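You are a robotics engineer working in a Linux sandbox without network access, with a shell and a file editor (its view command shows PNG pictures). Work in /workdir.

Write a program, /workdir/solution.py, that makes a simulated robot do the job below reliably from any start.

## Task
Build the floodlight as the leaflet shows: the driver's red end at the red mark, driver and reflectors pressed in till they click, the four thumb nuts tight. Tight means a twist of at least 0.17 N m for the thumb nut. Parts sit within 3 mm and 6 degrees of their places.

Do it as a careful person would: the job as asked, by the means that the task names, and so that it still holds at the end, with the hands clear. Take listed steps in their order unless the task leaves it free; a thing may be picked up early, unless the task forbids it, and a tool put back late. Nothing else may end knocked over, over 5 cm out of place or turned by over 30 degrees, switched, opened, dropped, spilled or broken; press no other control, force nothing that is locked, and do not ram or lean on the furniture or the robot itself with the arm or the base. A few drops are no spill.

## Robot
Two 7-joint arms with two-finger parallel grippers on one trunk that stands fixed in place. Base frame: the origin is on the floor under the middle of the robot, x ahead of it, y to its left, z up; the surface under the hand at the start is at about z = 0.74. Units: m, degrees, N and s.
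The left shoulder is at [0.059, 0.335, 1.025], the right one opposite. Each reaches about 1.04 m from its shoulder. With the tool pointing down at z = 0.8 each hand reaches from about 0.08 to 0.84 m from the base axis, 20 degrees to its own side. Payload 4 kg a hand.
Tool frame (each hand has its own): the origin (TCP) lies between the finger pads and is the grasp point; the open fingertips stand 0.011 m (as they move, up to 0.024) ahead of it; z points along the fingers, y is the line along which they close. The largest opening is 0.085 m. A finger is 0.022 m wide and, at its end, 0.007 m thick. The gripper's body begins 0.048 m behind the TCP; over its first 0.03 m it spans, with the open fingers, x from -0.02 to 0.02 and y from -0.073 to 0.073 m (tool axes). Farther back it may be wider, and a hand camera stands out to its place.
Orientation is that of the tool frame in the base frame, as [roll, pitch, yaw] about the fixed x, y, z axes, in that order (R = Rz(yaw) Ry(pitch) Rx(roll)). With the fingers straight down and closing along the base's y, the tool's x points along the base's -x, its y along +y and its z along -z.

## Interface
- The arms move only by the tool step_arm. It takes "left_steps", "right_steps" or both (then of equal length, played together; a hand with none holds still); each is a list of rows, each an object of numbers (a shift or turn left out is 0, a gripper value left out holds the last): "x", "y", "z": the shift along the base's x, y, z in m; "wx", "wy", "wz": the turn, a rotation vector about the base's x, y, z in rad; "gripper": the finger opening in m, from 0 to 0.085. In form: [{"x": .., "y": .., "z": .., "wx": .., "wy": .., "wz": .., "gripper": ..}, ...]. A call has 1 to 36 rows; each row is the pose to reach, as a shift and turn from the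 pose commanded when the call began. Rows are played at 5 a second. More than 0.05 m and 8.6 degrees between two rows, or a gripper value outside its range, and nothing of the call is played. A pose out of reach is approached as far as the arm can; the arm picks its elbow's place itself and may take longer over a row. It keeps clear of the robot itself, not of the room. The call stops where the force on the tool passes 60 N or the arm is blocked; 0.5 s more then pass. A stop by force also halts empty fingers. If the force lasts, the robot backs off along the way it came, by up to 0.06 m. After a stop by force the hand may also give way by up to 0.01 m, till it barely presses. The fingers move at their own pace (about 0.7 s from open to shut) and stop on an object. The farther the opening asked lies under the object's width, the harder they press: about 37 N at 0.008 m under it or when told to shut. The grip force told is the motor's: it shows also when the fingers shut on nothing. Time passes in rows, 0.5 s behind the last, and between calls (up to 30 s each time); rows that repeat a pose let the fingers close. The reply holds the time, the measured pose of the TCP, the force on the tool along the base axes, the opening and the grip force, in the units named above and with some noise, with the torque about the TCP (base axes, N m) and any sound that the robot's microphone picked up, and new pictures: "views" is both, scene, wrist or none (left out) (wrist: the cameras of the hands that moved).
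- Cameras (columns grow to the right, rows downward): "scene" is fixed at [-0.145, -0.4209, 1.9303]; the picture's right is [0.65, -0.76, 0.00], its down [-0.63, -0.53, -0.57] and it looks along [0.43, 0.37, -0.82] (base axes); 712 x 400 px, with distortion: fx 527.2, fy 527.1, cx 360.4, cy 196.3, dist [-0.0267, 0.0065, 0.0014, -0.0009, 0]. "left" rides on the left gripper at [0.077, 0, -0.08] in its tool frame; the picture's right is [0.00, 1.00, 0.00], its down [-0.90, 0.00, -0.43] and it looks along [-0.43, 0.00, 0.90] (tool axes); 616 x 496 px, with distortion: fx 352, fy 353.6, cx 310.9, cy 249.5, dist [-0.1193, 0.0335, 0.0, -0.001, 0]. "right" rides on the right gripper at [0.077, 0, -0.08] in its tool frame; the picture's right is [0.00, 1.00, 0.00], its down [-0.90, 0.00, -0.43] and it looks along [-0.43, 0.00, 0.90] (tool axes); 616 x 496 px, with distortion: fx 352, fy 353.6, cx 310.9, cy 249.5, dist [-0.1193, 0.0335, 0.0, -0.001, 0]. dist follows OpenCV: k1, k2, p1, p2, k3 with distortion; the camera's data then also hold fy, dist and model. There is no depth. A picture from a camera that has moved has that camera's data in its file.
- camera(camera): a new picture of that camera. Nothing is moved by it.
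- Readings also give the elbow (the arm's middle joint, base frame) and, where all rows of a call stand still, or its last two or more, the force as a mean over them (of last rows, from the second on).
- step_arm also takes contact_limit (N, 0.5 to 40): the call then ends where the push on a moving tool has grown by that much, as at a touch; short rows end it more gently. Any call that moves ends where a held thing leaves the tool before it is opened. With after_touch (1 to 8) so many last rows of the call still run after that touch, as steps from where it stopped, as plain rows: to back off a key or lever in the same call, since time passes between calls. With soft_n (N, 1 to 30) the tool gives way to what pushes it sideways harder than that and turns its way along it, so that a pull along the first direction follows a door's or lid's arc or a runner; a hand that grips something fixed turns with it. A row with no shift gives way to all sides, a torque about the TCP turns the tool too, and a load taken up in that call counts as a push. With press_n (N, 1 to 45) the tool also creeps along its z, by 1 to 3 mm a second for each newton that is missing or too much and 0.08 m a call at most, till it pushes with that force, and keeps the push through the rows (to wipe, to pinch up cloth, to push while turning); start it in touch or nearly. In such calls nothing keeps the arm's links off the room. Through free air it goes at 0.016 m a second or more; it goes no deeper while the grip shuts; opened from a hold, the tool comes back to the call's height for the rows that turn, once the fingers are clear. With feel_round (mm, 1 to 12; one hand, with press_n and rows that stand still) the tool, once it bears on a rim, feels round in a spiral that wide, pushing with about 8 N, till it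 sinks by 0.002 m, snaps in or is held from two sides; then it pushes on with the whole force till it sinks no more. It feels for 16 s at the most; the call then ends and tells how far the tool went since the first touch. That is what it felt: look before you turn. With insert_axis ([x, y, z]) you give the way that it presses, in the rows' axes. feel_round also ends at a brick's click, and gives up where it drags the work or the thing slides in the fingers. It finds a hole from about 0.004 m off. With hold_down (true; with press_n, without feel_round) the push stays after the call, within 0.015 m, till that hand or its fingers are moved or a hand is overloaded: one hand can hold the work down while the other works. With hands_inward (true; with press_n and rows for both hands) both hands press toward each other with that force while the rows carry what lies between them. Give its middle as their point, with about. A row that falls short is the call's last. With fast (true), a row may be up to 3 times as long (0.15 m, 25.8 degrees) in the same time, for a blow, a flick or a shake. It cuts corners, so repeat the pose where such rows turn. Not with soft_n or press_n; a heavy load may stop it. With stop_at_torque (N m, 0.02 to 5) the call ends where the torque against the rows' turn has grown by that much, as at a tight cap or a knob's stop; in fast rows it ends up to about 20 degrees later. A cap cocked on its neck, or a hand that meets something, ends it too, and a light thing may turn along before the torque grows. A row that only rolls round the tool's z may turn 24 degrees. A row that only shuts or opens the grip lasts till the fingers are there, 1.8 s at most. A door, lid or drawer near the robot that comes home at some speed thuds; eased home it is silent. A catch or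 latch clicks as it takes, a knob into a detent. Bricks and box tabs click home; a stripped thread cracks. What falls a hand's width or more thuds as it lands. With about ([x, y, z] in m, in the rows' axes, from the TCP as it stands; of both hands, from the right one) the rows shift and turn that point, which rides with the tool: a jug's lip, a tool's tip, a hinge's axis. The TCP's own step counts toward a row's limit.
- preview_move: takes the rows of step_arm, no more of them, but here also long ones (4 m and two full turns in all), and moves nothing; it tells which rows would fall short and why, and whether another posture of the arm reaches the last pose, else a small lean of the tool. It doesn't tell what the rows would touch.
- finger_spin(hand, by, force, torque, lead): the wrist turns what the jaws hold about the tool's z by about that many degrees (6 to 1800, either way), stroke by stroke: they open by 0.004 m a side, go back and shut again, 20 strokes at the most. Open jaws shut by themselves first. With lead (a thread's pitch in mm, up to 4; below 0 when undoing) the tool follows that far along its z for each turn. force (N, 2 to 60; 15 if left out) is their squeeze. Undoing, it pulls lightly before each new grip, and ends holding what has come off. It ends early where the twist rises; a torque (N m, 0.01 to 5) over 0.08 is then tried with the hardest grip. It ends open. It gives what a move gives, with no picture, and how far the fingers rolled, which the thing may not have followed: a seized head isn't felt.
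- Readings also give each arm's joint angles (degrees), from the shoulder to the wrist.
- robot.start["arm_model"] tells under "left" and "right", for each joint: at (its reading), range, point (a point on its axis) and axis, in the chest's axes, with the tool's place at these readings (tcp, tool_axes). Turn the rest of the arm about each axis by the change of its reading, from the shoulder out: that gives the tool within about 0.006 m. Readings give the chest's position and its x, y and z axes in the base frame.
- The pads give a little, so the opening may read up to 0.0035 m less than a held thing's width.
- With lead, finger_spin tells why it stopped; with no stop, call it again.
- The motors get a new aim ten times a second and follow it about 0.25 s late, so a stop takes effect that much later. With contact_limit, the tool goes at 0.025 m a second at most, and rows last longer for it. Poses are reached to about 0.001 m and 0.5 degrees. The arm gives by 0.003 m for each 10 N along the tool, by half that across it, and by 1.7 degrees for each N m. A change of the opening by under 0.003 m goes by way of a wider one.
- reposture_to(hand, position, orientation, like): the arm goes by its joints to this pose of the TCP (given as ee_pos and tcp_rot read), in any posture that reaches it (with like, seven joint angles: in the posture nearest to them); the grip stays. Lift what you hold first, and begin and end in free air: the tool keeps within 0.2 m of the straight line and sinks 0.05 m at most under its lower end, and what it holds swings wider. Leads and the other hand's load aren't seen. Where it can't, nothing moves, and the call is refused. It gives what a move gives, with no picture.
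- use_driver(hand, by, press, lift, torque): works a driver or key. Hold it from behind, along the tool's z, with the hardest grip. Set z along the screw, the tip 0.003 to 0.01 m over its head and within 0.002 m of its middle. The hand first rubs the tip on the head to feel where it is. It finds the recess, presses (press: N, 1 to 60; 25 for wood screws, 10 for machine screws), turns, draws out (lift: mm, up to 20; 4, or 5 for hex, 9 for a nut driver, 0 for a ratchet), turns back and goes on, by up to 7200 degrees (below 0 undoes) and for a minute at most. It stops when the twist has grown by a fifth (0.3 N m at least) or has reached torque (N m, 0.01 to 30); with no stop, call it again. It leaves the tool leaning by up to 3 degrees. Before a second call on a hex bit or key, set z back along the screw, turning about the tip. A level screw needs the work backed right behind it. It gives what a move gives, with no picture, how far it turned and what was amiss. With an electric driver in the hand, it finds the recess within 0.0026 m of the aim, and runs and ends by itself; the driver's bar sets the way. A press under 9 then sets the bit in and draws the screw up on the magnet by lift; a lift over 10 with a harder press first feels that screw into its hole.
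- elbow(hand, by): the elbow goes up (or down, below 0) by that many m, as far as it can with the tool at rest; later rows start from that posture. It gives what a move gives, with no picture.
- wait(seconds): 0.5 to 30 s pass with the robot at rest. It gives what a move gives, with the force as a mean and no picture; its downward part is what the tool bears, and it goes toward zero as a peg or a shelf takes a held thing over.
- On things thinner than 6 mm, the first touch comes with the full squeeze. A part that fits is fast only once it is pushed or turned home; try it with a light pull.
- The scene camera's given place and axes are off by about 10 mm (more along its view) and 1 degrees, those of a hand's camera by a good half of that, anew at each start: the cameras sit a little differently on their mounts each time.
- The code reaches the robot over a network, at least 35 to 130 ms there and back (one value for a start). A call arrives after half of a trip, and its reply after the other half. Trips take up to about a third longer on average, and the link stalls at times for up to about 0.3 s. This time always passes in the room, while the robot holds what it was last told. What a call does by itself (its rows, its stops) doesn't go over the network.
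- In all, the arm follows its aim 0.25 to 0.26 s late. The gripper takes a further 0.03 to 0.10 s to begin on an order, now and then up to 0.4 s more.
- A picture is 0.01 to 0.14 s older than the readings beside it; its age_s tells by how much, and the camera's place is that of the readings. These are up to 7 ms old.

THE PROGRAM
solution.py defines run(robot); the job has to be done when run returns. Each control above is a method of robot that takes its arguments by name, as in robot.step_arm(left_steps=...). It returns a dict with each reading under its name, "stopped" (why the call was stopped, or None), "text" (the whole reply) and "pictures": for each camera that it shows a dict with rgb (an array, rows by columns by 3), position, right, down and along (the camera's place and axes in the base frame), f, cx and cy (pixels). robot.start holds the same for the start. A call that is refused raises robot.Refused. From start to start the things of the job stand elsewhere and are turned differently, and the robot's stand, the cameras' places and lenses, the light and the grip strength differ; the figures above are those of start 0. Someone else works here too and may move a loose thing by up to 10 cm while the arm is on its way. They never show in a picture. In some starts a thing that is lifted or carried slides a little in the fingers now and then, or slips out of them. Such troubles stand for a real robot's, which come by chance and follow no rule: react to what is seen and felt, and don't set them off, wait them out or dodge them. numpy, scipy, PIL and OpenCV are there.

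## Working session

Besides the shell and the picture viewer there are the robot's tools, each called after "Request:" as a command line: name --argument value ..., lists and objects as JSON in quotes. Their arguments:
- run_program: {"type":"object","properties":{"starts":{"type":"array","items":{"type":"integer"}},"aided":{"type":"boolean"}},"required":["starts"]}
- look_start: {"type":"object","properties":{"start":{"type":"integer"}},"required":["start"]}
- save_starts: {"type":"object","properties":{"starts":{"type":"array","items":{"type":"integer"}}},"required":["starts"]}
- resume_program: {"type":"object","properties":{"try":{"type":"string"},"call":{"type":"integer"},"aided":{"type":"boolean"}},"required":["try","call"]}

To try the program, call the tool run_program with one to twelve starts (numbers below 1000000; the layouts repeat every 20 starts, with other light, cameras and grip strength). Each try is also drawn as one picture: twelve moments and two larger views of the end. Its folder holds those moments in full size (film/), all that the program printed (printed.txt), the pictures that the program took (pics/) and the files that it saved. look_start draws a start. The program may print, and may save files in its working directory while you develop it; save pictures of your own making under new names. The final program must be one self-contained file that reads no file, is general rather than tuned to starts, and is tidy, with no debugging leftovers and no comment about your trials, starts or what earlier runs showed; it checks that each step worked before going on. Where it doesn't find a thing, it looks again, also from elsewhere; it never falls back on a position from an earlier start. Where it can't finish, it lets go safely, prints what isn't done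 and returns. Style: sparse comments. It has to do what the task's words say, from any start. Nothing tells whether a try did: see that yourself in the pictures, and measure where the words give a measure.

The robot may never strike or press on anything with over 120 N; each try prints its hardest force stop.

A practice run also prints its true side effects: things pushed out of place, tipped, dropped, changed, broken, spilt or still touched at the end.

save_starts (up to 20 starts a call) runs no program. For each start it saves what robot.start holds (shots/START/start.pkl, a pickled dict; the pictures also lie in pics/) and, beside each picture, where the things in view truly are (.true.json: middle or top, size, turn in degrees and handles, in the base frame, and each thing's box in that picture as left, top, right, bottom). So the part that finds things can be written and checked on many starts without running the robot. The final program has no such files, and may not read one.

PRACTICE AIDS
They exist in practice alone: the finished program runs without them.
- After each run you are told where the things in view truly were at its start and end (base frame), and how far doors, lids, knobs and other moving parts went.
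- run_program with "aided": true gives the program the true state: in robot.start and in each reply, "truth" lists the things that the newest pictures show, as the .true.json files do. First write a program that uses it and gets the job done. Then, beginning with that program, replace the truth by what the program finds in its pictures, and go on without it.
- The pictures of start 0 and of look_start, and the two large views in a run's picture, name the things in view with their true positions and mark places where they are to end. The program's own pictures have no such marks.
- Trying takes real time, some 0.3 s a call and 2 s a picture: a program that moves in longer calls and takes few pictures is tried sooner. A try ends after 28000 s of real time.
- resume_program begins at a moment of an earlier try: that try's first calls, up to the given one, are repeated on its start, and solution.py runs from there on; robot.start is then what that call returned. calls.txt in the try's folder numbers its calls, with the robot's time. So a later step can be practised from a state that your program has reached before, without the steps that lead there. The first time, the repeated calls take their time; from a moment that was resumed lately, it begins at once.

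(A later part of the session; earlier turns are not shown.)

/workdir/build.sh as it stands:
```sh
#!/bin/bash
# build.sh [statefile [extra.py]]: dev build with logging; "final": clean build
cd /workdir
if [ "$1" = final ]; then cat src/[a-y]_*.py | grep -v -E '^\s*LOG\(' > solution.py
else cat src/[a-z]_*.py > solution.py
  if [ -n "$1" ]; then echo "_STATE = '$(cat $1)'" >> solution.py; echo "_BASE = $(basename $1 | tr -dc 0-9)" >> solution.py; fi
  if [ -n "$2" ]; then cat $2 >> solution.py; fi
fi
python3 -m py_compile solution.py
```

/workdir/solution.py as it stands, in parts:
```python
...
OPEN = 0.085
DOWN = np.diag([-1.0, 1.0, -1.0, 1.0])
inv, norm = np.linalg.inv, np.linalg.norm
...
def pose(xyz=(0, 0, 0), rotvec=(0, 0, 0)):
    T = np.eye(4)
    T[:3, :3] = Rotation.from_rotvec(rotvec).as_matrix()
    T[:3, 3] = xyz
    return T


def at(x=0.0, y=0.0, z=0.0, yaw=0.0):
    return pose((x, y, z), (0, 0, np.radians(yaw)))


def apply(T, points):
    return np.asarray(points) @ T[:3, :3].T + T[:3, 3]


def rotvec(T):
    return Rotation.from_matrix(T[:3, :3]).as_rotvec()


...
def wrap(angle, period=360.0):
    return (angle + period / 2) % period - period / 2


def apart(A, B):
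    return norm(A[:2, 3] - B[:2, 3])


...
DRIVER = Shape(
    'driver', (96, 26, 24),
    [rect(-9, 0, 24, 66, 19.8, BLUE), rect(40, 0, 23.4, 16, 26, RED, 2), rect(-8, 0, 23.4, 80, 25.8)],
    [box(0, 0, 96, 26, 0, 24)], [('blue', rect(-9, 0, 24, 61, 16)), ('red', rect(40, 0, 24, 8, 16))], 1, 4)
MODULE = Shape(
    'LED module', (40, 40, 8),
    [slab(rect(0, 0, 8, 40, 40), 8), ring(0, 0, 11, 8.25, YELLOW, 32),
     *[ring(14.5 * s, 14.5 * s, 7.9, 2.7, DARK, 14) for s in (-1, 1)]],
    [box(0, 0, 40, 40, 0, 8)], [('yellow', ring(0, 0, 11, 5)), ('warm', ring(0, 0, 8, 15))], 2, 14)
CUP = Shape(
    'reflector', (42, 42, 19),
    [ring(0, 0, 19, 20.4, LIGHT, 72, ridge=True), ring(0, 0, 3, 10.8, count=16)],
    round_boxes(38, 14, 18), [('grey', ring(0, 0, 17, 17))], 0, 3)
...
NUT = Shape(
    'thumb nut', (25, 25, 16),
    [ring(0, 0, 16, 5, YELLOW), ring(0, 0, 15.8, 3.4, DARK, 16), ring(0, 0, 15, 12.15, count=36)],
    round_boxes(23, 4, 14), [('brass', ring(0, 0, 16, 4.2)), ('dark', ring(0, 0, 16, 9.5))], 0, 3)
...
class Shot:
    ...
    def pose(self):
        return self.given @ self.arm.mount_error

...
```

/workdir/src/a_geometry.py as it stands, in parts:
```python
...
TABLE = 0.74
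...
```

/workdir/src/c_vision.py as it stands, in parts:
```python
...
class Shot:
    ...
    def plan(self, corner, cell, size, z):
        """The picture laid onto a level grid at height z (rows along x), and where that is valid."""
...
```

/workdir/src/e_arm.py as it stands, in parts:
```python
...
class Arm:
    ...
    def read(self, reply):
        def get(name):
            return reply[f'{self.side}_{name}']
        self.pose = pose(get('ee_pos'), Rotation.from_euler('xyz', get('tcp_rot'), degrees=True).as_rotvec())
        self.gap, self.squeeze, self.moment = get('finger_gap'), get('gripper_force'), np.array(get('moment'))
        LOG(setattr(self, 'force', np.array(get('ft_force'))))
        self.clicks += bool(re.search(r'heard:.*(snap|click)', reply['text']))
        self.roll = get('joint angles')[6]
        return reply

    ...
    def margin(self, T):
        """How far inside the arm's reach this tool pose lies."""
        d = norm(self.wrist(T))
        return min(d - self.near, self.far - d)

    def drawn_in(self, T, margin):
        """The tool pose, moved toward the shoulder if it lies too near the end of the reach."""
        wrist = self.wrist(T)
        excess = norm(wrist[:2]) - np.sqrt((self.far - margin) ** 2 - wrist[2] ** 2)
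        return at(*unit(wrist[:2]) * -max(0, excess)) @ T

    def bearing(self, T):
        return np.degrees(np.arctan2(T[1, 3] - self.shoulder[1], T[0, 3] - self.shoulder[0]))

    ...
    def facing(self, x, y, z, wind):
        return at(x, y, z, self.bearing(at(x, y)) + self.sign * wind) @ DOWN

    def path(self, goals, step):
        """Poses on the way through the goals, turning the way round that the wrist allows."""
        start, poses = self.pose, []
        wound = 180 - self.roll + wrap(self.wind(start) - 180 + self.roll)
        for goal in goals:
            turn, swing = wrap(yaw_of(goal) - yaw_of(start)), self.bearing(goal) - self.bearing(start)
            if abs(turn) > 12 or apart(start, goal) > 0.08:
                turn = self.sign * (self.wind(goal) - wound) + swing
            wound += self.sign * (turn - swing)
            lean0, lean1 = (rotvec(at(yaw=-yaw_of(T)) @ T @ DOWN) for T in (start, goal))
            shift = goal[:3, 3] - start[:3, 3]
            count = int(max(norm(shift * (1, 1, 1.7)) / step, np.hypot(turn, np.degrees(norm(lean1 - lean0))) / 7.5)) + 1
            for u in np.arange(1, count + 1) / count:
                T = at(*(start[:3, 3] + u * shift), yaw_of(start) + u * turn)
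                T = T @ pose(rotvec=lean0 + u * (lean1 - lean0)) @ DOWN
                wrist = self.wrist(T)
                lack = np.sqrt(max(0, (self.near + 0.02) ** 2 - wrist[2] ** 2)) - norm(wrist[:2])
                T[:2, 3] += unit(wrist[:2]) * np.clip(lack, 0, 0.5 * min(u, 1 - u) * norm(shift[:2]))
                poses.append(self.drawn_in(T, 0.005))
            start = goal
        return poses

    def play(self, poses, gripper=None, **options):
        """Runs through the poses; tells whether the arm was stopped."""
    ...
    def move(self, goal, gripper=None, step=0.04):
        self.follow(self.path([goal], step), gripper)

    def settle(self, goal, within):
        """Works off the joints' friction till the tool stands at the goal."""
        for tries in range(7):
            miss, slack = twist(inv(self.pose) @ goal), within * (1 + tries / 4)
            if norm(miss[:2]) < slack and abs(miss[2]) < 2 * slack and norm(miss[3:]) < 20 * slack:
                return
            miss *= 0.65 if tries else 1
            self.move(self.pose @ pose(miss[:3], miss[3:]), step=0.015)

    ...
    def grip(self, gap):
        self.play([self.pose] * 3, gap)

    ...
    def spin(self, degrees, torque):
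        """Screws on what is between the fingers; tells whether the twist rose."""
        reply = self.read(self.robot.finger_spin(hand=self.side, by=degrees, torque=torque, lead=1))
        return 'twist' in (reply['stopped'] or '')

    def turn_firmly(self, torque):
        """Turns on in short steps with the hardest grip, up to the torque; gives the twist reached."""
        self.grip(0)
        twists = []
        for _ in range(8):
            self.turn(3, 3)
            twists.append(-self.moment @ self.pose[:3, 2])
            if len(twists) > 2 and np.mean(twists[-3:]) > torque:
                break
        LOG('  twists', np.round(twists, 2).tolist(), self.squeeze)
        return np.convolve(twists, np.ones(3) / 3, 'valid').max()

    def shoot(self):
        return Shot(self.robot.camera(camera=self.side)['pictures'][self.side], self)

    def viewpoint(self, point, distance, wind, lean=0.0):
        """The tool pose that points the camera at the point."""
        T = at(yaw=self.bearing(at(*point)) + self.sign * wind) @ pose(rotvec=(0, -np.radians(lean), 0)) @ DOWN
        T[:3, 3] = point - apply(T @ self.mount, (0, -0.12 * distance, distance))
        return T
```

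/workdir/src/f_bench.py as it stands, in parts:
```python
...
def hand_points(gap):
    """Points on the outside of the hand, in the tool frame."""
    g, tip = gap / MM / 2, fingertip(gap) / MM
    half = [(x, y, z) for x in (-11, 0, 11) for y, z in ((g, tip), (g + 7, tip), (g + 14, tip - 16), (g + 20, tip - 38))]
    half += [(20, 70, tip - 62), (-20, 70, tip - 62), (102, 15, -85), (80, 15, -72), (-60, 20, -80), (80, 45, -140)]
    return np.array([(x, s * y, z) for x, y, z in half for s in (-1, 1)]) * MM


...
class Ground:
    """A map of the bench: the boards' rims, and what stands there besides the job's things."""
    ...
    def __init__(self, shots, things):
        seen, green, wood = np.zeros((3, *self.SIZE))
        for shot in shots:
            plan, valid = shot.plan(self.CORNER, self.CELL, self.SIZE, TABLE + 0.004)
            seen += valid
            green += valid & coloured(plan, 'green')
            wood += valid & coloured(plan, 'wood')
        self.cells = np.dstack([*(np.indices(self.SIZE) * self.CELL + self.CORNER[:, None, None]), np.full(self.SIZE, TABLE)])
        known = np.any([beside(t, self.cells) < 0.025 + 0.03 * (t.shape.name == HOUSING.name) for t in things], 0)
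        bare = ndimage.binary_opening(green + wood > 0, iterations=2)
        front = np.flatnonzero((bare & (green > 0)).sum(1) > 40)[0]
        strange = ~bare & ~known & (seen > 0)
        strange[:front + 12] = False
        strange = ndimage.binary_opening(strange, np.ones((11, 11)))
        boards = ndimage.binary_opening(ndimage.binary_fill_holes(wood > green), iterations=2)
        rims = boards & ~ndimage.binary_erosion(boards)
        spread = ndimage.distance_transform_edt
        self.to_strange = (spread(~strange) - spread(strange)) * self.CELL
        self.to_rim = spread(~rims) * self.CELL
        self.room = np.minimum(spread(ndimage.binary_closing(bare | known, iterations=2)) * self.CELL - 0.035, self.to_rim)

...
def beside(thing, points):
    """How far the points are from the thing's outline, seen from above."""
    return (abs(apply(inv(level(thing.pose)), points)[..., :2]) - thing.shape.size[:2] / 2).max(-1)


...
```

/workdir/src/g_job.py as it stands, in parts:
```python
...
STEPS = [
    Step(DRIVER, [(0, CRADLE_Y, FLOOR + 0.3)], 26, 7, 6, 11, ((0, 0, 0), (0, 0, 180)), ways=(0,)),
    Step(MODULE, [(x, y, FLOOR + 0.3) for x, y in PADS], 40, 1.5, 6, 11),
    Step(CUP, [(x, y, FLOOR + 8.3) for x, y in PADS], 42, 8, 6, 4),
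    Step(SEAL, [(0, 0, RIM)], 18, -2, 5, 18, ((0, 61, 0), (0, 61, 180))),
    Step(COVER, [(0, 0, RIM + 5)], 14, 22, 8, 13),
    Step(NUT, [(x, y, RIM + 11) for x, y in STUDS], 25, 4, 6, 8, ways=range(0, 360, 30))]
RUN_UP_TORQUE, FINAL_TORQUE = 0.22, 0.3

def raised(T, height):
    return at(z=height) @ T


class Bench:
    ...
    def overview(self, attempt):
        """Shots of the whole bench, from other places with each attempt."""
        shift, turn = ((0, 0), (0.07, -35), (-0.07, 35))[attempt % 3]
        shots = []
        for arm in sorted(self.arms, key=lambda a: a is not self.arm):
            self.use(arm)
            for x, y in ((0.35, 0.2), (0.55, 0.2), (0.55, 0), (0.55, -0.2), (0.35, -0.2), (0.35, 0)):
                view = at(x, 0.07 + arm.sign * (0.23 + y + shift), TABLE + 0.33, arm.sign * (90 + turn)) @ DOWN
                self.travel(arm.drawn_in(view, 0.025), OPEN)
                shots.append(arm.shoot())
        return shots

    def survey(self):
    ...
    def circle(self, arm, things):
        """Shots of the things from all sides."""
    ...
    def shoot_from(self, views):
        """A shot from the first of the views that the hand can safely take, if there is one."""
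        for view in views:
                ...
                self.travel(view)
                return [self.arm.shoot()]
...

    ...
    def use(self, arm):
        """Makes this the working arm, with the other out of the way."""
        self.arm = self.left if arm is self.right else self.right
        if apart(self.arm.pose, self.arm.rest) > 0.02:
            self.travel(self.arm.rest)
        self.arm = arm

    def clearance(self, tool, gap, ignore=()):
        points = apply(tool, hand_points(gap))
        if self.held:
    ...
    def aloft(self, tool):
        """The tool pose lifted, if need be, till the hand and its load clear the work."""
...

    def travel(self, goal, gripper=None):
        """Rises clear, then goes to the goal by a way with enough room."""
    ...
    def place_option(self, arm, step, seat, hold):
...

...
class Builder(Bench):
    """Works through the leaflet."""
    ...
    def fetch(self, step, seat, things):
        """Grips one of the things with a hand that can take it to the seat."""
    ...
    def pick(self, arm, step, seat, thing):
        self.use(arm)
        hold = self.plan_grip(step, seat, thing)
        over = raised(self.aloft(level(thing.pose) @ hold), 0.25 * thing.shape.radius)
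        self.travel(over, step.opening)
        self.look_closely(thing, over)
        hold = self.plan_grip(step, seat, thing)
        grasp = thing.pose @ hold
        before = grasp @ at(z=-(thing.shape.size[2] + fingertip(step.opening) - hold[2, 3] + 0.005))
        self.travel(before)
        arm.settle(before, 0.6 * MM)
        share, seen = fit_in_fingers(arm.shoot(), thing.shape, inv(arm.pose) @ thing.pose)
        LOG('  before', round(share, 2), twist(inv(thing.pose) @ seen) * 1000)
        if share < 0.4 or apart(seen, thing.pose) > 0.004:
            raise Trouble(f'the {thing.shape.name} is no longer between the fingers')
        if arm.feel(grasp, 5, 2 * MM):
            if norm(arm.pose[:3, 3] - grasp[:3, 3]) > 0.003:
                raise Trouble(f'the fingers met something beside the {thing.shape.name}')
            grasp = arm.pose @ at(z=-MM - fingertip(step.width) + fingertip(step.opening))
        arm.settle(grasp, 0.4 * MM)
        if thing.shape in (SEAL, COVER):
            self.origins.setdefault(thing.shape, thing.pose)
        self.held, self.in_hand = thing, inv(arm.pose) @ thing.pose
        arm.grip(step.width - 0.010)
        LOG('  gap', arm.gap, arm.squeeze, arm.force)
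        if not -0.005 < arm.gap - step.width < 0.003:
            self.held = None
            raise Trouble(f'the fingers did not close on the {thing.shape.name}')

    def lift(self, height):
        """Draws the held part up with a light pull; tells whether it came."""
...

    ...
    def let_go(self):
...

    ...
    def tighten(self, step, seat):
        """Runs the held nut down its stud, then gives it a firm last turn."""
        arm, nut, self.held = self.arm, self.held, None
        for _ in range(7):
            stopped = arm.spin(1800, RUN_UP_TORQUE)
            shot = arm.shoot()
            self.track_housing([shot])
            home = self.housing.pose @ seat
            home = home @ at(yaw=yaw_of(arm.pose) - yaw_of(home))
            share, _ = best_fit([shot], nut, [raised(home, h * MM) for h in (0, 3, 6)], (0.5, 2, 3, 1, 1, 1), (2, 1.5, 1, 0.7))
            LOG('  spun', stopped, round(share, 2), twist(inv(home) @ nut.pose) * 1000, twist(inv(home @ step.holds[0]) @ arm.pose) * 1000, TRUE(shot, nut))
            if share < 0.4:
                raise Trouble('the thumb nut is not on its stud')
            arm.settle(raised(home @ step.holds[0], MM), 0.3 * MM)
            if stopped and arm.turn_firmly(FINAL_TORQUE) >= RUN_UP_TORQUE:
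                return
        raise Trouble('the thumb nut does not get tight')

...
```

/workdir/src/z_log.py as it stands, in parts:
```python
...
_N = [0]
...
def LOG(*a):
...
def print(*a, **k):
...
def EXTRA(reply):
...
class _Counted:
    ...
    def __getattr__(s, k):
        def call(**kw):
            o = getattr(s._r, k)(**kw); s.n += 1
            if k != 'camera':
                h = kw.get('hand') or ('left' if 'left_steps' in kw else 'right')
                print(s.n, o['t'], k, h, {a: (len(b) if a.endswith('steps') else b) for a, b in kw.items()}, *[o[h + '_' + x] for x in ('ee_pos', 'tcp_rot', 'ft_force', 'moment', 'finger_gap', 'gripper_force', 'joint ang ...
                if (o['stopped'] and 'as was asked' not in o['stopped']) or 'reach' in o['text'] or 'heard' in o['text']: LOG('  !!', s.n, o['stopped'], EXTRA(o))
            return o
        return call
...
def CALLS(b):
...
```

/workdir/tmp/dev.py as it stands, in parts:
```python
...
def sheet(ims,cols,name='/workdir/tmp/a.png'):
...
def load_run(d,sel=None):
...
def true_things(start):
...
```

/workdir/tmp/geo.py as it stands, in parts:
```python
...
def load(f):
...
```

View /workdir/tmp/b.png

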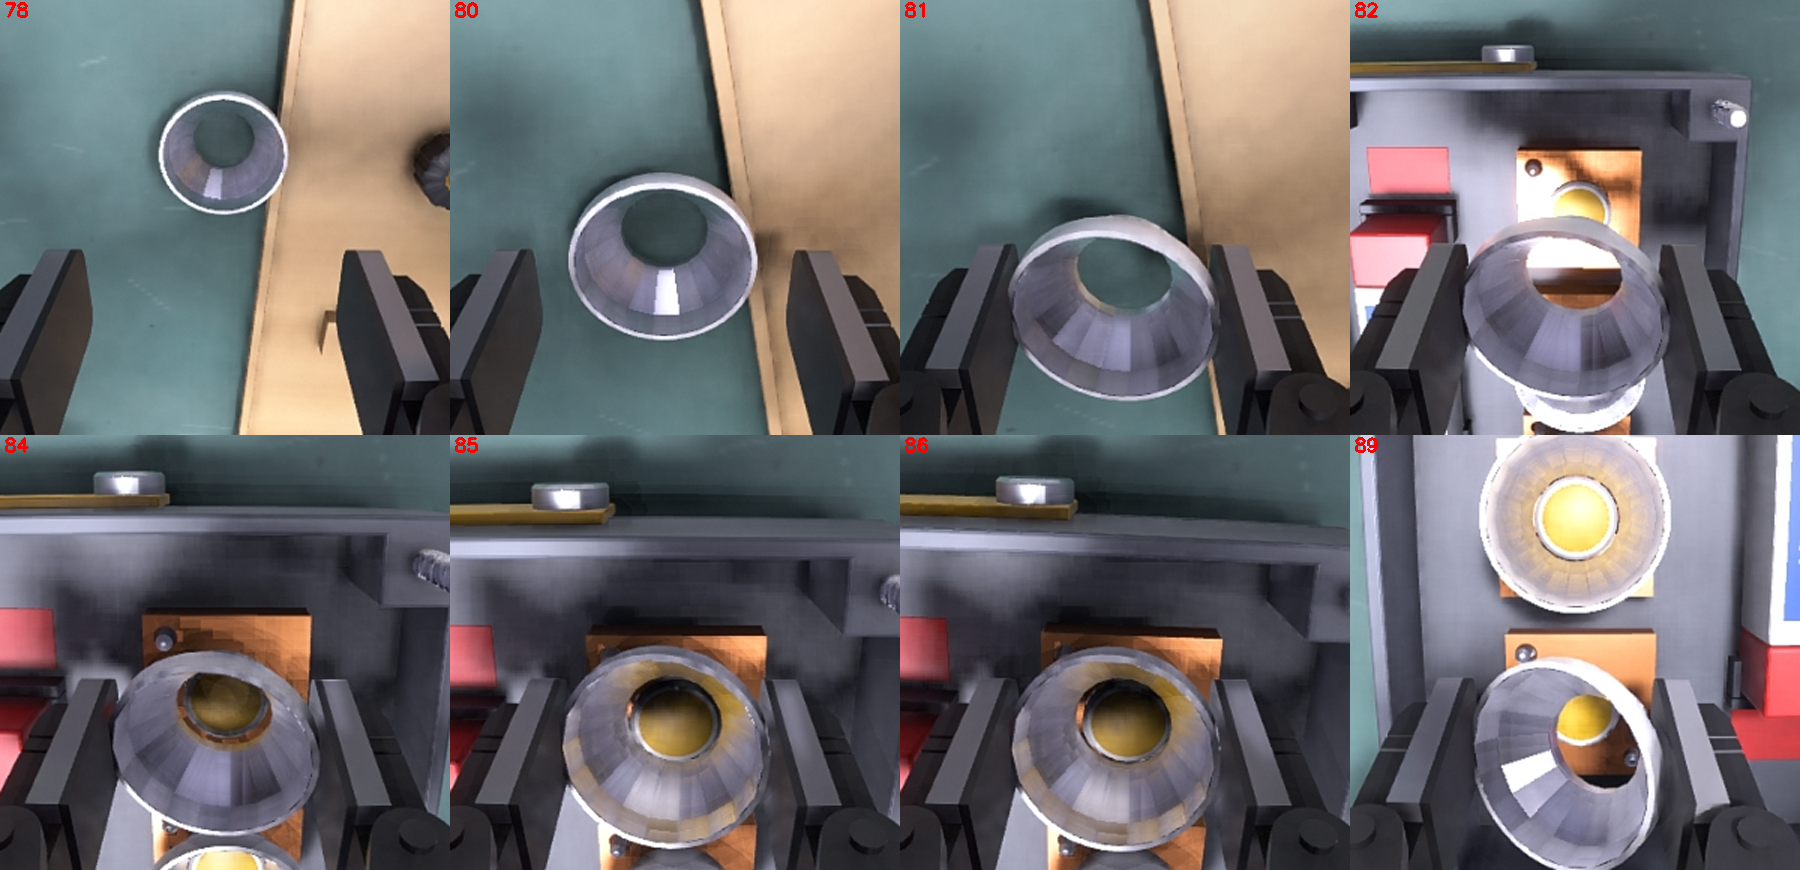

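View /workdir/tmp/a.png

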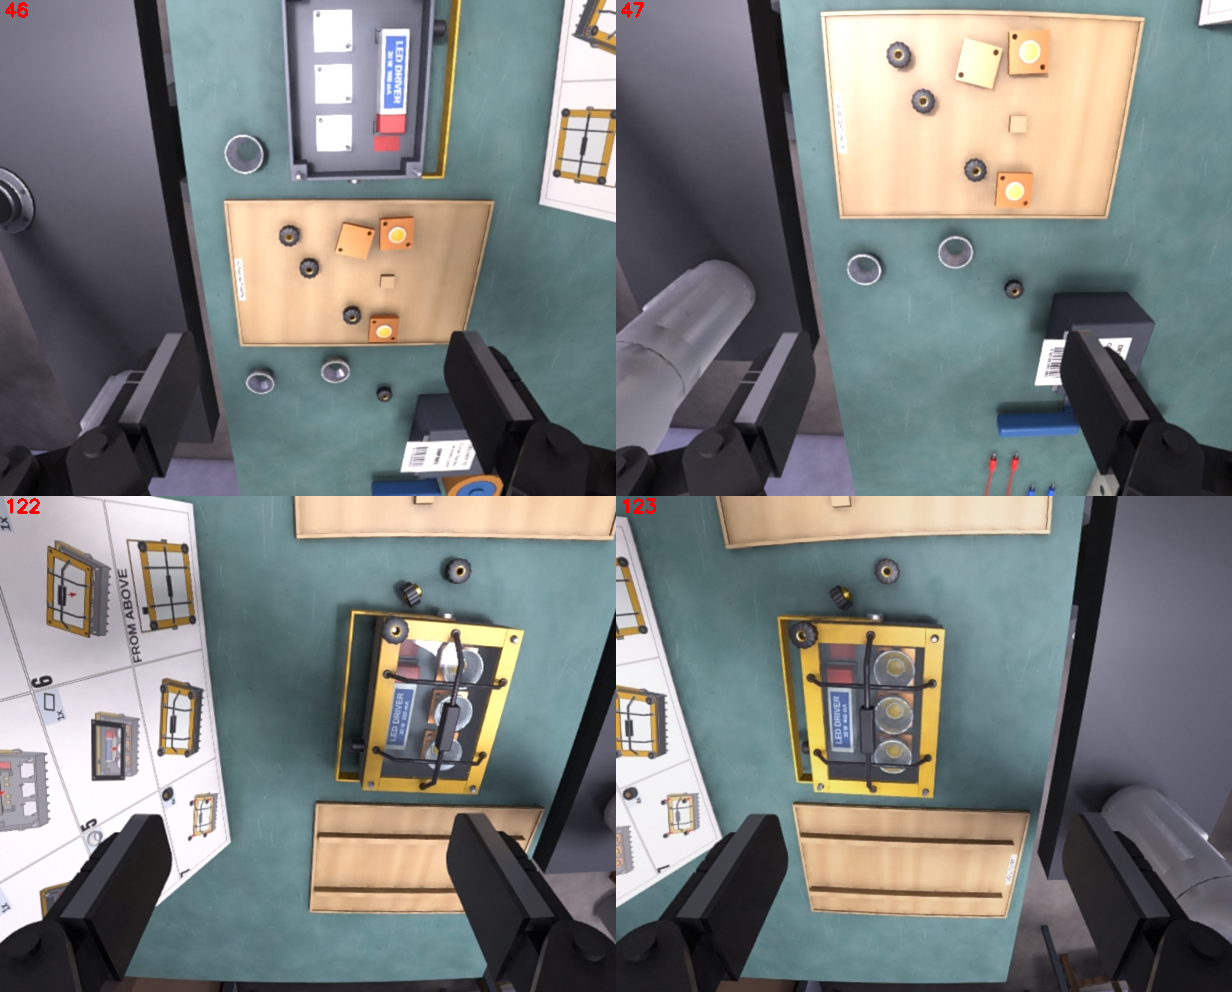

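```bash
cd /workdir
grep -v cand runs/017_start7/log.txt | grep -A9 "call 222" | cut -c1-150; grep -v cand runs/017_start15/log.txt | grep -A9 "call 186" | cut -c1-150;  grep -v cand runs/017_start8/log.txt | grep -A9 "call 548" | cut -c1-150; grep -v cand runs/017_start12/log.txt | grep -A10 "call 250" | cut -c1-250; grep -v -E "cand|stage|housing|stock" runs/017_start13/log.txt | grep -A36 "call 561" | cut -c1-150; grep -v -E "cand|stage" runs/017_start3/log.txt | grep -A8 "call 280" | cut -c1-250; grep -v -E "cand|stage|housing|stock" runs/017_start6/log.txt | grep -A22 "call 517" | cut -c1-150
```

```text
reflector right 0.15 call 222
  grasp cost 0.15 wind 121 room 0.049
  seen 1.0 144 [ 425.1 -427.1  739.9] -135.0 tilt 0.7 ('true err', array([0. , 0.8, 0.4]), -62.0, 0, [0.74, 0.759])
  grasp cost 0.15 wind 121 room 0.048
     stage 0.49 [-0.2  0.   0.   0.   0.7 -0. ]
     stage 0.46 [-0.4  0.3  0.  -0.7  0.6  0. ]
     stage 0.69 [  5.5   1.6  -6.4   3.5 -93.7  -0. ]
  before 0.69 [  5.4  -0.3  -6.3   3.5 -92.9   0.2]
Looking again: the reflector is no longer between the fingers.
  housing 0.74 3036 [-0.1 -0.1  0.9 -0.   0.6 -0.7]
reflector right 0.22 call 186
  grasp cost 0.22 wind 121 room 0.012
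  seen 1.0 144 [ 453.1 -431.5  739.4] -135.0 tilt 0.5 ('true err', array([-0. , -0.5, -0.1]), -25.0, 0, [0.74, 0.759])
  grasp cost 0.22 wind 121 room 0.012
     stage 0.32 [-0.  -0.3 -0.   0.2 -0.5  0. ]
     stage 0.32 [-0.  -0.9  0.  -0.5 -2.3  0. ]
     stage 0.76 [   3.8   -1.7   -4.9   -3.8 -135.9    0. ]
  before 0.76 [   4.4   -0.3   -4.7   -0.6 -136.2    1. ]
Looking again: the reflector is no longer between the fingers.
  housing 0.79 3222 [-0.2 -0.   0.1 -0.4 -0.1 -0.4]
thumb nut left 2.59 call 548
  grasp cost 2.59 wind 131 room 0.001
  seen 0.75 114 [ 227.4 -152.9  739.8] 59.9 tilt 3.5 ('true err', array([-2.2, -0.6, -2.2]), 165.0, 19, [0.737, 0.762])
  grasp cost 2.59 wind 131 room 0.001
     stage 0.33 [ 1.4 -0.1  0.   0.   0.  -0. ]
     stage 0.46 [ 1.9 -0.6  0.   0.  -0.3  0. ]
     stage 0.75 [   6.8   -0.7   -1.4   -1.8 -201.4    0.6]
  before 0.75 [   6.7   -0.4   -1.2   -2.6 -203.2    1.2]
Looking again: the thumb nut is no longer between the fingers.
  housing 0.65 3194 [-0.9  0.2 -0.7  0.5 -0.2  1.4]
reflector right 0.05 call 250
  grasp cost 0.05 wind 117 room 0.014
  seen 1.0 144 [ 608.4 -220.7  740.7] -105.0 tilt 0.4 ('true err', array([-0.6, -0.7,  1.2]), 38.0, 0, [0.74, 0.759])
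  grasp cost 0.05 wind 117 room 0.014
     stage 0.04 [ 0.3  0.1  0.  -0.1  0.1  0. ]
     stage 0.03 [ 0.5 -0.1  0.  -0.   0.1  0. ]
     stage 0.17 [-10.   -0.1   6.8   1.3 251.6   0.3]
  before 0.17 [ -9.3   0.5   6.9   1.8 250.5   0.9]
Looking again: the reflector is no longer between the fingers.
  housing 0.86 3639 [ 0.5 -0.1 -0.1  0.3 -0.5 -2. ]
stock [('hou', 533, 185, 740), ('ref', 556, -245, 741), ('sea', 410, 451, 757), ('cov', 601, 414, 757), ('thu', 425, -90, 747), ('thu', 468, -66, 747), ('thu', 466, 32, 746), ('thu', 483, -221, 742)]
thumb nut right 1.89 call 561
  grasp cost 1.89 wind 132 room 0.003
  seen 0.88 133 [ 276.2 -137.9  739.9] -0.0 tilt 2.1 ('true err', array([-0.7, -0.2, -0.1]), 178.0, 0, [0.74, 0.756])
  grasp cost 0.83 wind 132 room 0.006
  before 0.92 [ 0.6  0.2 -0.2  0.2  0.4 -0.4]
  gap 0.0282 38.6 [-0.8  1.3 16.1]
Looking again: the fingers did not close on the thumb nut.
thumb nut right 0.84 call 603
  grasp cost 0.84 wind 133 room 0.006
  seen 0.88 133 [ 272.2 -136.8  740.6] -90.0 tilt 2.1 ('true err', array([-0.8, -0.1,  0.6]), 180.0, 0, [0.74, 0.756])
  grasp cost 1.09 wind 133 room 0.005
  before 0.88 [ 0.5 -0.1 -0.6 -0.6 -0.2 -1.3]
  gap 0.0281 38.9 [ 0.9 -0.1  4.6]
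Looking again: the fingers did not close on the thumb nut.
thumb nut left 1.13 call 647
  grasp cost 1.13 wind 156 room 0.005
  seen 0.84 128 [ 270.3 -137.1  739.2] 90.0 tilt 0.2 ('true err', array([ 0.3, -0.1, -0.8]), 180.0, 0, [0.74, 0.756])
  grasp cost 1.13 wind 156 room 0.005
  before 0.78 [ 0.1 -0.1  0.  -0.3 -0.1 -0.8]
  gap 0.0284 38.9 [ 2.4  1.8 10.5]
Looking again: the fingers did not close on the thumb nut.
thumb nut left 2.59 call 689
  grasp cost 2.59 wind 141 room 0.001
  seen 0.84 128 [ 270.4 -138.   739.5] -0.0 tilt 1.8 ('true err', array([ 0.7, -0. , -0.5]), 177.0, 0, [0.74, 0.756])
  grasp cost 1.93 wind 156 room 0.003
  before 0.83 [-0.3 -0.5  0.1 -0.8 -0.2 -0.6]
  gap 0.0285 38.4 [-1.2  0.4 12.8]
Looking again: the fingers did not close on the thumb nut.
thumb nut left 1.13 call 731
  grasp cost 1.13 wind 156 room 0.005
  seen 0.83 126 [ 267.5 -142.7  740.8] 0.0 tilt 2.2 ('true err', array([ 0.6, -0.4,  0.8]), 167.0, 0, [0.74, 0.756])
  grasp cost 1.09 wind 141 room 0.005
  before 0.74 [-0.3 -0.2  0.  -1.1 -0.1 -0.7]
  gap 0.0254 36.3 [ 0.9 -0.6 18.1]
  held 202 0.85 [  2.9  -0.4  -5.8   2.4 -25.8  -0. ] ('true err', array([ 1.6,  2.5, -2.6]), 166.0, 4, [0.747, 0.766])
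  held 203 0.78 [-0.   0.   0.   0.1 -0.2 -0. ] ('true err', array([ 0.7,  2.4, -3.4]), -176.0, 3, [0.851, 0.869])
  held 204 0.77 [ 0.  -0.   0.   0.1 -0.7  0. ] ('true err', array([ 1.2,  2. , -3. ]), -175.0, 2, [0.817, 0.835])
seal frame left 0.19 call 280
  grasp cost 0.19 wind 76 room 0.012
  seen 0.85 460 [327.4 478.3 761.2] 101.1 tilt 2.4 ('true err', array([1.3, 0.2, 3.7]), -79.0, 0, [0.758, 0.763])
  grasp cost 0.25 wind 76 room 0.01
  before 0.78 [  0.2  -0.3  -1.4 -23.   22.2  -2.5]
  gap 0.0079 0.2 [-1.3 -0.6  3.3]
Looking again: the fingers did not close on the seal frame.
  housing 0.86 3420 [-0.2  0.9  0.   0.1 -0.3 -0. ]
stock [('hou', 454, 207, 740), ('sea', 328, 475, 760), ('cov', 488, 509, 759), ('thu', 250, -25, 745), ('thu', 349, -122, 746), ('thu', 250, 234, 741), ('thu', 297, 15, 747)]
thumb nut left 1.12 call 517
  grasp cost 1.12 wind 151 room 0.005
  seen 0.82 125 [ 326.9 -142.2  740.3] 90.0 tilt 0.4 ('true err', array([-0.1, -0.2,  0.3]), 58.0, 0, [0.74, 0.756])
  grasp cost 2.55 wind 121 room 0.001
  before 0.88 [-0.1 -0.3  0.3 -1.4 -0.5  1.3]
Looking again: the fingers met something beside the thumb nut.
thumb nut left 1.12 call 554
  grasp cost 1.12 wind 151 room 0.005
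  seen 0.82 125 [ 326.9 -142.7  741.8] -0.0 tilt 0.9 ('true err', array([-0.2, -0.6,  1.8]), 58.0, 0, [0.74, 0.756])
  grasp cost 2.55 wind 121 room 0.001
  before 0.87 [-0.6  0.1 -0.2 -1.7  0.4  0.9]
  gap 0.025 27.3 [ 0.3 -3.4 16.9]
  held 155 0.89 [  3.4  -1.8  -5.6   3.4 -52.4   1. ] ('true err', array([ 0.8,  2.3, -1.9]), 58.0, 3, [0.748, 0.765])
  held 156 0.77 [-0.  -0.   0.   0.2  0.  -0. ] ('true err', array([-1.6,  3. , -2.3]), 115.0, 3, [0.848, 0.866])
  held 157 0.78 [ 0.   0.   0.   0.2  0.1 -0. ] ('true err', array([-0.8,  2.6, -2.7]), 116.0, 3, [0.819, 0.837])
  held 158 0.76 [-0.  -0.   0.   0.2  0.1 -0. ] ('true err', array([-1.6,  2.5, -3. ]), 115.0, 3, [0.811, 0.829])
  thread False
  held 159 0.73 [-0.1  0.   0.   0.1  0.1 -0. ] ('true err', array([-0.3,  2.6, -2.7]), 86.0, 2, [0.829, 0.846])
  held 160 0.8 [ 0.  -0.   0.   0.2  0.1 -0. ] ('true err', array([-1.2,  2.7, -2.3]), 115.0, 3, [0.848, 0.866])
  held 161 0.81 [ 0.   0.   0.   0.2  0.  -0. ] ('true err', array([-1.1,  2.4, -2.8]), 116.0, 3, [0.819, 0.837])
  held 162 0.77 [ 0.  -0.   0.   0.2  0.1 -0. ] ('true err', array([-1.9,  3.1, -2.1]), 116.0, 3, [0.811, 0.828])
  thread True
  spun False 0.89 [ 0.2 -0.7  2.7  3.1  6.6 -0. ] [  0.7   0.   -9.5  -0.5 -41.5   0. ] ('true err', array([-0.9, -0.8,  0.3]), -72.0, 0, [0.8, 0.816]
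```

```bash
cd /workdir && cat > tmp/gm.py <<'EOF'
import sys; sys.path.insert(0,'/workdir/tmp')
import dev; from dev import *
dev.LOG=lambda *a:None
import json
ims=[]
for st in map(int,sys.argv[2:]):
    d=f'{sys.argv[1]}_start{st}'
    S,arms=load_run(d,list(range(1,13))+[23,24]+list(range(40,120,8)))
    S=S[:12]
    G=Ground(S,true_things(st))
    acc=np.zeros((*G.SIZE,3)); n=np.zeros(G.SIZE)
    big=[s.plan(G.CORNER,G.CELL/3,(G.SIZE[0]*3,G.SIZE[1]*3),TABLE+.008) for s in S]
    im=np.nanmedian([np.where(v[...,None],p,np.nan) for p,v in big],0); im=np.nan_to_num(im).astype(np.uint8)[:,:,::-1].copy()
    for i,j in np.argwhere(G.to_rim<0.002): cv2.circle(im,(int(j*3),int(i*3)),1,(0,0,255),-1)
    for i,j in np.argwhere((G.to_strange<=0)&(G.to_strange>-0.005)): cv2.circle(im,(int(j*3),int(i*3)),1,(255,0,255),-1)
    ims.append(im[60:520,280:1200])
sheet(ims,2)
EOF
python3 tmp/gm.py 017 2 13 6 8 2>&1 | grep -v -i warn; grep -o '"name": "floodlight [a-z]* board"[^}]*' shots/2/pics/000_scene.true.json | cut -c1-200; python3 -c "
import json
for t in json.load(open('/workdir/shots/6/pics/000_scene.true.json'))['things']:
    if 'board' in t['name']: print(t)"
```

```text
  im=np.nanmedian([np.where(v[...,None],p,np.nan) for p,v in big],0); im=np.nan_to_num(im).astype(np.uint8)[:,:,::-1].copy()
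"name": "floodlight parts board", "centre": [0.442, -0.081, 0.747], "size": [0.22, 0.33, 0.014], "yaw": -94.0, "tilt": 0, "foot_top_z": [0.74, 0.754], "box": [279, 233, 500, 340]
{'name': 'floodlight cover board', 'centre': [0.505, 0.415, 0.749], 'size': [0.22, 0.33, 0.018], 'yaw': -90.0, 'tilt': 0, 'foot_top_z': [0.74, 0.758], 'box': [177, 110, 345, 217]}
{'name': 'floodlight parts board', 'centre': [0.505, -0.115, 0.747], 'size': [0.22, 0.33, 0.014], 'yaw': -90.0, 'tilt': 0, 'foot_top_z': [0.74, 0.754], 'box': [370, 189, 570, 367]}
```

View /workdir/tmp/a.png

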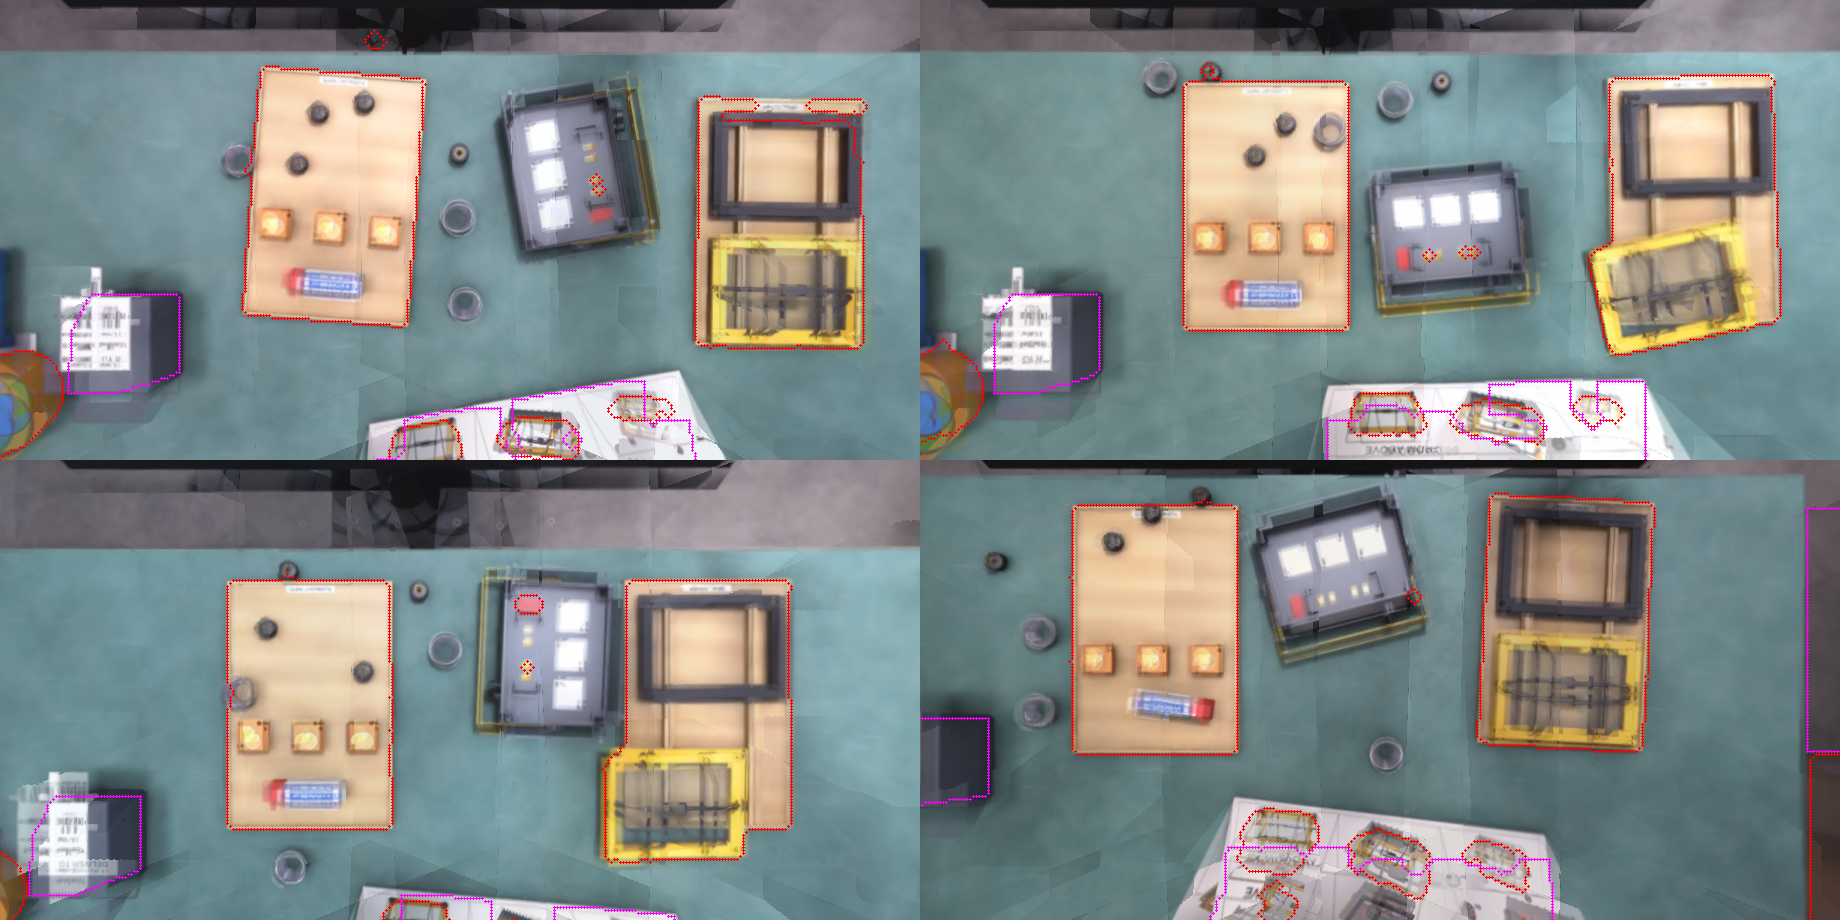

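```bash
cd /workdir && cat > tmp/ed.py <<'EOF'
def sub(f,a,b):
    f='/workdir/src/'+f
    s=open(f).read(); assert s.count(a)==1,(f,a,s.count(a)); open(f,'w').write(s.replace(a,b))
def between(f,a,b,new):
    f='/workdir/src/'+f
    s=open(f).read(); i=s.index(a); j=s.index(b,i+1); open(f,'w').write(s[:i]+new+s[j:])
EOF
python3 - <<'EOF'
import sys; sys.path.insert(0,'/workdir/tmp')
from ed import *
sub('f_bench.py','''        boards = ndimage.binary_opening(ndimage.binary_fill_holes(wood > green), iterations=2)
''','''        boards = ndimage.binary_fill_holes(ndimage.binary_closing(wood > green))
        boards = ndimage.binary_closing(ndimage.binary_opening(boards, np.ones((7, 7))), np.ones((13, 13)))
''')
sub('f_bench.py','''for y, z in ((g, tip), (g + 7, tip),''','''for y, z in ((g - 5, tip), (g, tip), (g + 7, tip),''')
sub('g_job.py',"42, 8, 6, 4)","42, 11.5, 6, 4)")
sub('g_job.py',"arm.grip(step.width - 0.010)","arm.grip(step.width - 0.012)")
sub('e_arm.py','''        self.roll = get('joint angles')[6]
''','''        self.joints = get('joint angles')
''')
sub('e_arm.py','''        wound = 180 - self.roll + wrap(self.wind(start) - 180 + self.roll)
''','''        wound = 180 - self.joints[6]
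        wound += wrap(self.wind(start) - wound)
''')
sub('e_arm.py','''    def settle(self''','''    def swing(self, goal):
        """Goes through free air by the joints, into the plain posture with the elbow up."""
        like = [-self.sign * self.bearing(goal), 20, 0, 90, 0, 70, 180 - self.wind(goal)]
        angles = Rotation.from_matrix(goal[:3, :3]).as_euler('xyz', degrees=True)
        try:
            self.read(self.robot.reposture_to(hand=self.side, position=goal[:3, 3].tolist(), orientation=angles.tolist(), like=like))
        except self.robot.Refused as e:
            LOG('  refused', e)
            self.move(goal)

    def settle(self''')
sub('e_arm.py','''        """Screws on what is between the fingers; tells whether the twist rose."""
''','''        """Screws on what is between the fingers; gives how far it turned till the torque was met, if it was."""
''')
sub('e_arm.py','''        return 'twist' in (reply['stopped'] or '')
''','''        return reply['fingers rolled'] if 'twist' in (reply['stopped'] or '') else None
''')
between('g_job.py','''            for x, y in ((0.35, 0.2), (0.55, 0.2)''','''                shots.append(arm.shoot())''','''            arm.move(raised(arm.pose, max(0, TABLE + 0.3 - arm.pose[2, 3])), OPEN)
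            for x, y in ((0.35, 0.2), (0.35, 0), (0.35, -0.2), (0.55, -0.2), (0.55, 0), (0.55, 0.2)):
                view = at(x, 0.07 + arm.sign * (0.23 + y + shift), TABLE + 0.33, arm.sign * (90 + turn)) @ DOWN
                arm.swing(arm.drawn_in(view, 0.025))
''')
sub('g_job.py','''            self.travel(self.arm.rest)
        self.arm = arm
''','''            self.travel(self.arm.rest)
            if abs(self.arm.joints[2]) > 40:
                self.arm.swing(self.arm.rest)
        self.arm = arm
''')
sub('g_job.py','''        for _ in range(7):
            stopped = arm.spin(1800, RUN_UP_TORQUE)
''','''        reached = 0
        for _ in range(9):
            turned = arm.spin(1800, RUN_UP_TORQUE)
''')
sub('g_job.py',"LOG('  spun', stopped,","LOG('  spun', turned,")
sub('g_job.py','''            if stopped and arm.turn_firmly(FINAL_TORQUE) >= RUN_UP_TORQUE:
                return
''','''            if turned is not None:
                if turned < 6 and reached >= TIGHT:
                    return
                reached = arm.turn_firmly(FINAL_TORQUE)
                if reached >= RUN_UP_TORQUE:
                    return
''')
sub('g_job.py',"RUN_UP_TORQUE, FINAL_TORQUE = 0.22, 0.3","TIGHT, RUN_UP_TORQUE, FINAL_TORQUE = 0.17, 0.22, 0.3  # N m")
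sub('e_arm.py',"for _ in range(8):\n            self.turn","for _ in range(10):\n            self.turn")
sub('z_log.py',"LOG('  !!', s.n, o['stopped'], EXTRA(o))","LOG('  !!', s.n, o['stopped'], EXTRA(o))\n                if k == 'finger_spin' and 'fingers rolled' not in o: LOG('KEYS', list(o))")
EOF
cat > tmp/x_drop.py <<'EOF'

def run(robot):
    r = _Counted(robot)
    b = Builder(r)
    b.survey()
    rng = np.random.default_rng(int(b.housing.pose[0, 3] * 1e6))
    CALLS(b)
    order = [t for t in b.loose if t.shape in (DRIVER, MODULE, CUP, NUT)]
    order.sort(key=lambda t: apart(t.pose, b.housing.pose))
    inside = rng.choice([t for t in order if t.shape is not NUT])
    for thing in order:
        step = next(s for s in STEPS if s.shape is thing.shape)
        seat = step.seats[rng.integers(len(step.seats))]
        try:
            b.fetch(step, seat, [thing]); b.lift(0.02)
            arm = b.arm
            goal = b.aloft(raised(b.housing.pose @ seat @ at(yaw=b.place_option(arm, step, seat, inv(b.in_hand))[1]) @ inv(b.in_hand), 0.05))
            poses = arm.path([b.aloft(arm.pose), goal], 0.03)
            out = [k for k, T in enumerate(poses) if beside(b.housing, T[:3, 3]) > 0.04] or [0]
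            k = len(poses) - 1 if thing is inside else min(rng.choice(out), 30)
            if k > 3: arm.play(poses[:k - 3])
            part = (poses + poses[-1:] * 4)[max(0, k - 3):k + 4]
            o = arm.pose
            rows = [dict(zip(('x', 'y', 'z', 'wx', 'wy', 'wz'), np.r_[T[:3, 3] - o[:3, 3], rotvec(T @ inv(o))].tolist())) for T in part]
            rows[-4]['gripper'] = step.width + 0.012
            arm.read(r.step_arm(**{arm.side + '_steps': rows}))
            b.held = None; b.loose.remove(thing)
        except (Trouble, r.Refused) as e:
            LOG('skip', e); b.let_go()
    LOG('dropped', CALLS(b), _N[0])
    shots = b.overview(0)
    T = {}
    for s in shots:
        for t in s.truth:
            if t['name'] in ('thumb nut', 'led module', 'reflector cup', 'led driver'): T[(t['name'], *np.round(t['centre'][:2], 2))] = t
    for t in T.values():
        LOG('FALLEN', t['name'], t['centre'], t['yaw'], t['tilt'], t['foot_top_z'], _N[0] + 1)
        if t['tilt'] > 12:
            p = np.array(t['centre'])
            b.use(min(b.arms, key=lambda a: abs(a.shoulder[1] - p[1])))
            for wind, lean in ((120, 20), (120, -15), (210, 0)):
                b.shoot_from(b.arm.viewpoint(p, d, wind + w, lean) for d in (0.18, 0.22) for w in (0, 30, -30))
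    b.use(b.left)
    pic = at(0.45, 0.1, 0.9, 180) @ pose(rotvec=(0, np.radians(60), 0)) @ DOWN
    b.travel(b.left.facing(0.45, 0.1, 0.95, 200), 0.03)
    b.left.move(at(0.55, 0.15, 0.9, 160) @ pose(rotvec=(0, np.radians(60), 0)) @ DOWN)
    LOG('lean', b.left.pose.tolist(), b.left.joints, _N[0] + 1)
    b.right.move(b.right.viewpoint(apply(b.left.pose, (0, 0, -0.12)), 0.33, 330, -50))
    b.right.shoot()
    b.left.spin(30, 0.1)
EOF
./build.sh; cat tmp/x_drop.py >> solution.py; python3 - <<'EOF'
import sys; sys.path.insert(0,'/workdir/tmp')
import dev; from dev import *
dev.LOG=lambda *a:None
class R: start=pickle.load(open('/workdir/shots/0/start.pkl','rb'))
L,Rr=Arm(R,'left'),Arm(R,'right')
T=at(0.55, 0.15, 0.9, 160) @ pose(rotvec=(0, np.radians(60), 0)) @ DOWN
print(T, L.margin(T))
for w in (300,330,345):
  V=Rr.viewpoint(apply(T,(0,0,-.12)),.33,w,-50); print((V@Rr.mount)[:3,2],V[:3,3],Rr.margin(V),Rr.wind(V))
EOF
```

```text
[[ 0.47 -0.34  0.81  0.55]
 [-0.17 -0.94 -0.3   0.15]
 [ 0.87  0.   -0.5   0.9 ]
 [ 0.    0.    0.    1.  ]] 0.015126613002032163
[ 0.16 -0.38 -0.91] [0.39 0.33 1.13] -0.23417152034267752 310.77441175223134
[-0.05 -0.41 -0.91] [0.47 0.35 1.13] -0.32787227147365905 335.81723420416046
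[-0.16 -0.38 -0.91] [0.51 0.33 1.13] -0.35206721728810275 347.9684775311124
```

```bash
cd /workdir && python3 - <<'EOF'
s=open('tmp/x_drop.py').read()
i=s.index("    pic = at(")
s=s[:i]+'''    b.travel(at(0.52, 0.15, 0.97, 180) @ DOWN, 0.03)
    b.left.move(at(0.56, 0.1, 0.94, 180) @ pose(rotvec=(0, np.radians(60), 0)) @ DOWN)
    LOG('lean', b.left.pose.tolist(), b.left.joints, _N[0] + 1)
    b.right.move(at(0.45, -0.15, 0.98, 90) @ pose(rotvec=(0, -np.radians(55), 0)) @ DOWN)
    b.right.shoot()
    LOG(r.finger_spin(hand='left', by=20, torque=0.1, lead=1))
'''
open('tmp/x_drop.py','w').write(s)
import sys; sys.path.insert(0,'/workdir/tmp')
import dev; from dev import *
dev.LOG=lambda *a:None
class R: start=pickle.load(open('/workdir/shots/0/start.pkl','rb'))
L,Rr=Arm(R,'left'),Arm(R,'right')
T=at(0.56, 0.1, 0.94, 180) @ pose(rotvec=(0, np.radians(60), 0)) @ DOWN
V=at(0.45, -0.15, 0.98, 90) @ pose(rotvec=(0, -np.radians(55), 0)) @ DOWN
print(L.margin(T),(V@Rr.mount)[:3,2:],Rr.margin(V),Rr.wind(V))
EOF
./build.sh; cat tmp/x_drop.py >> solution.py
```

```text
0.09508701199681968 [[ 0.    0.45]
 [ 0.99 -0.26]
 [-0.17  0.96]] 0.17749940857912969 295.089442953508
```

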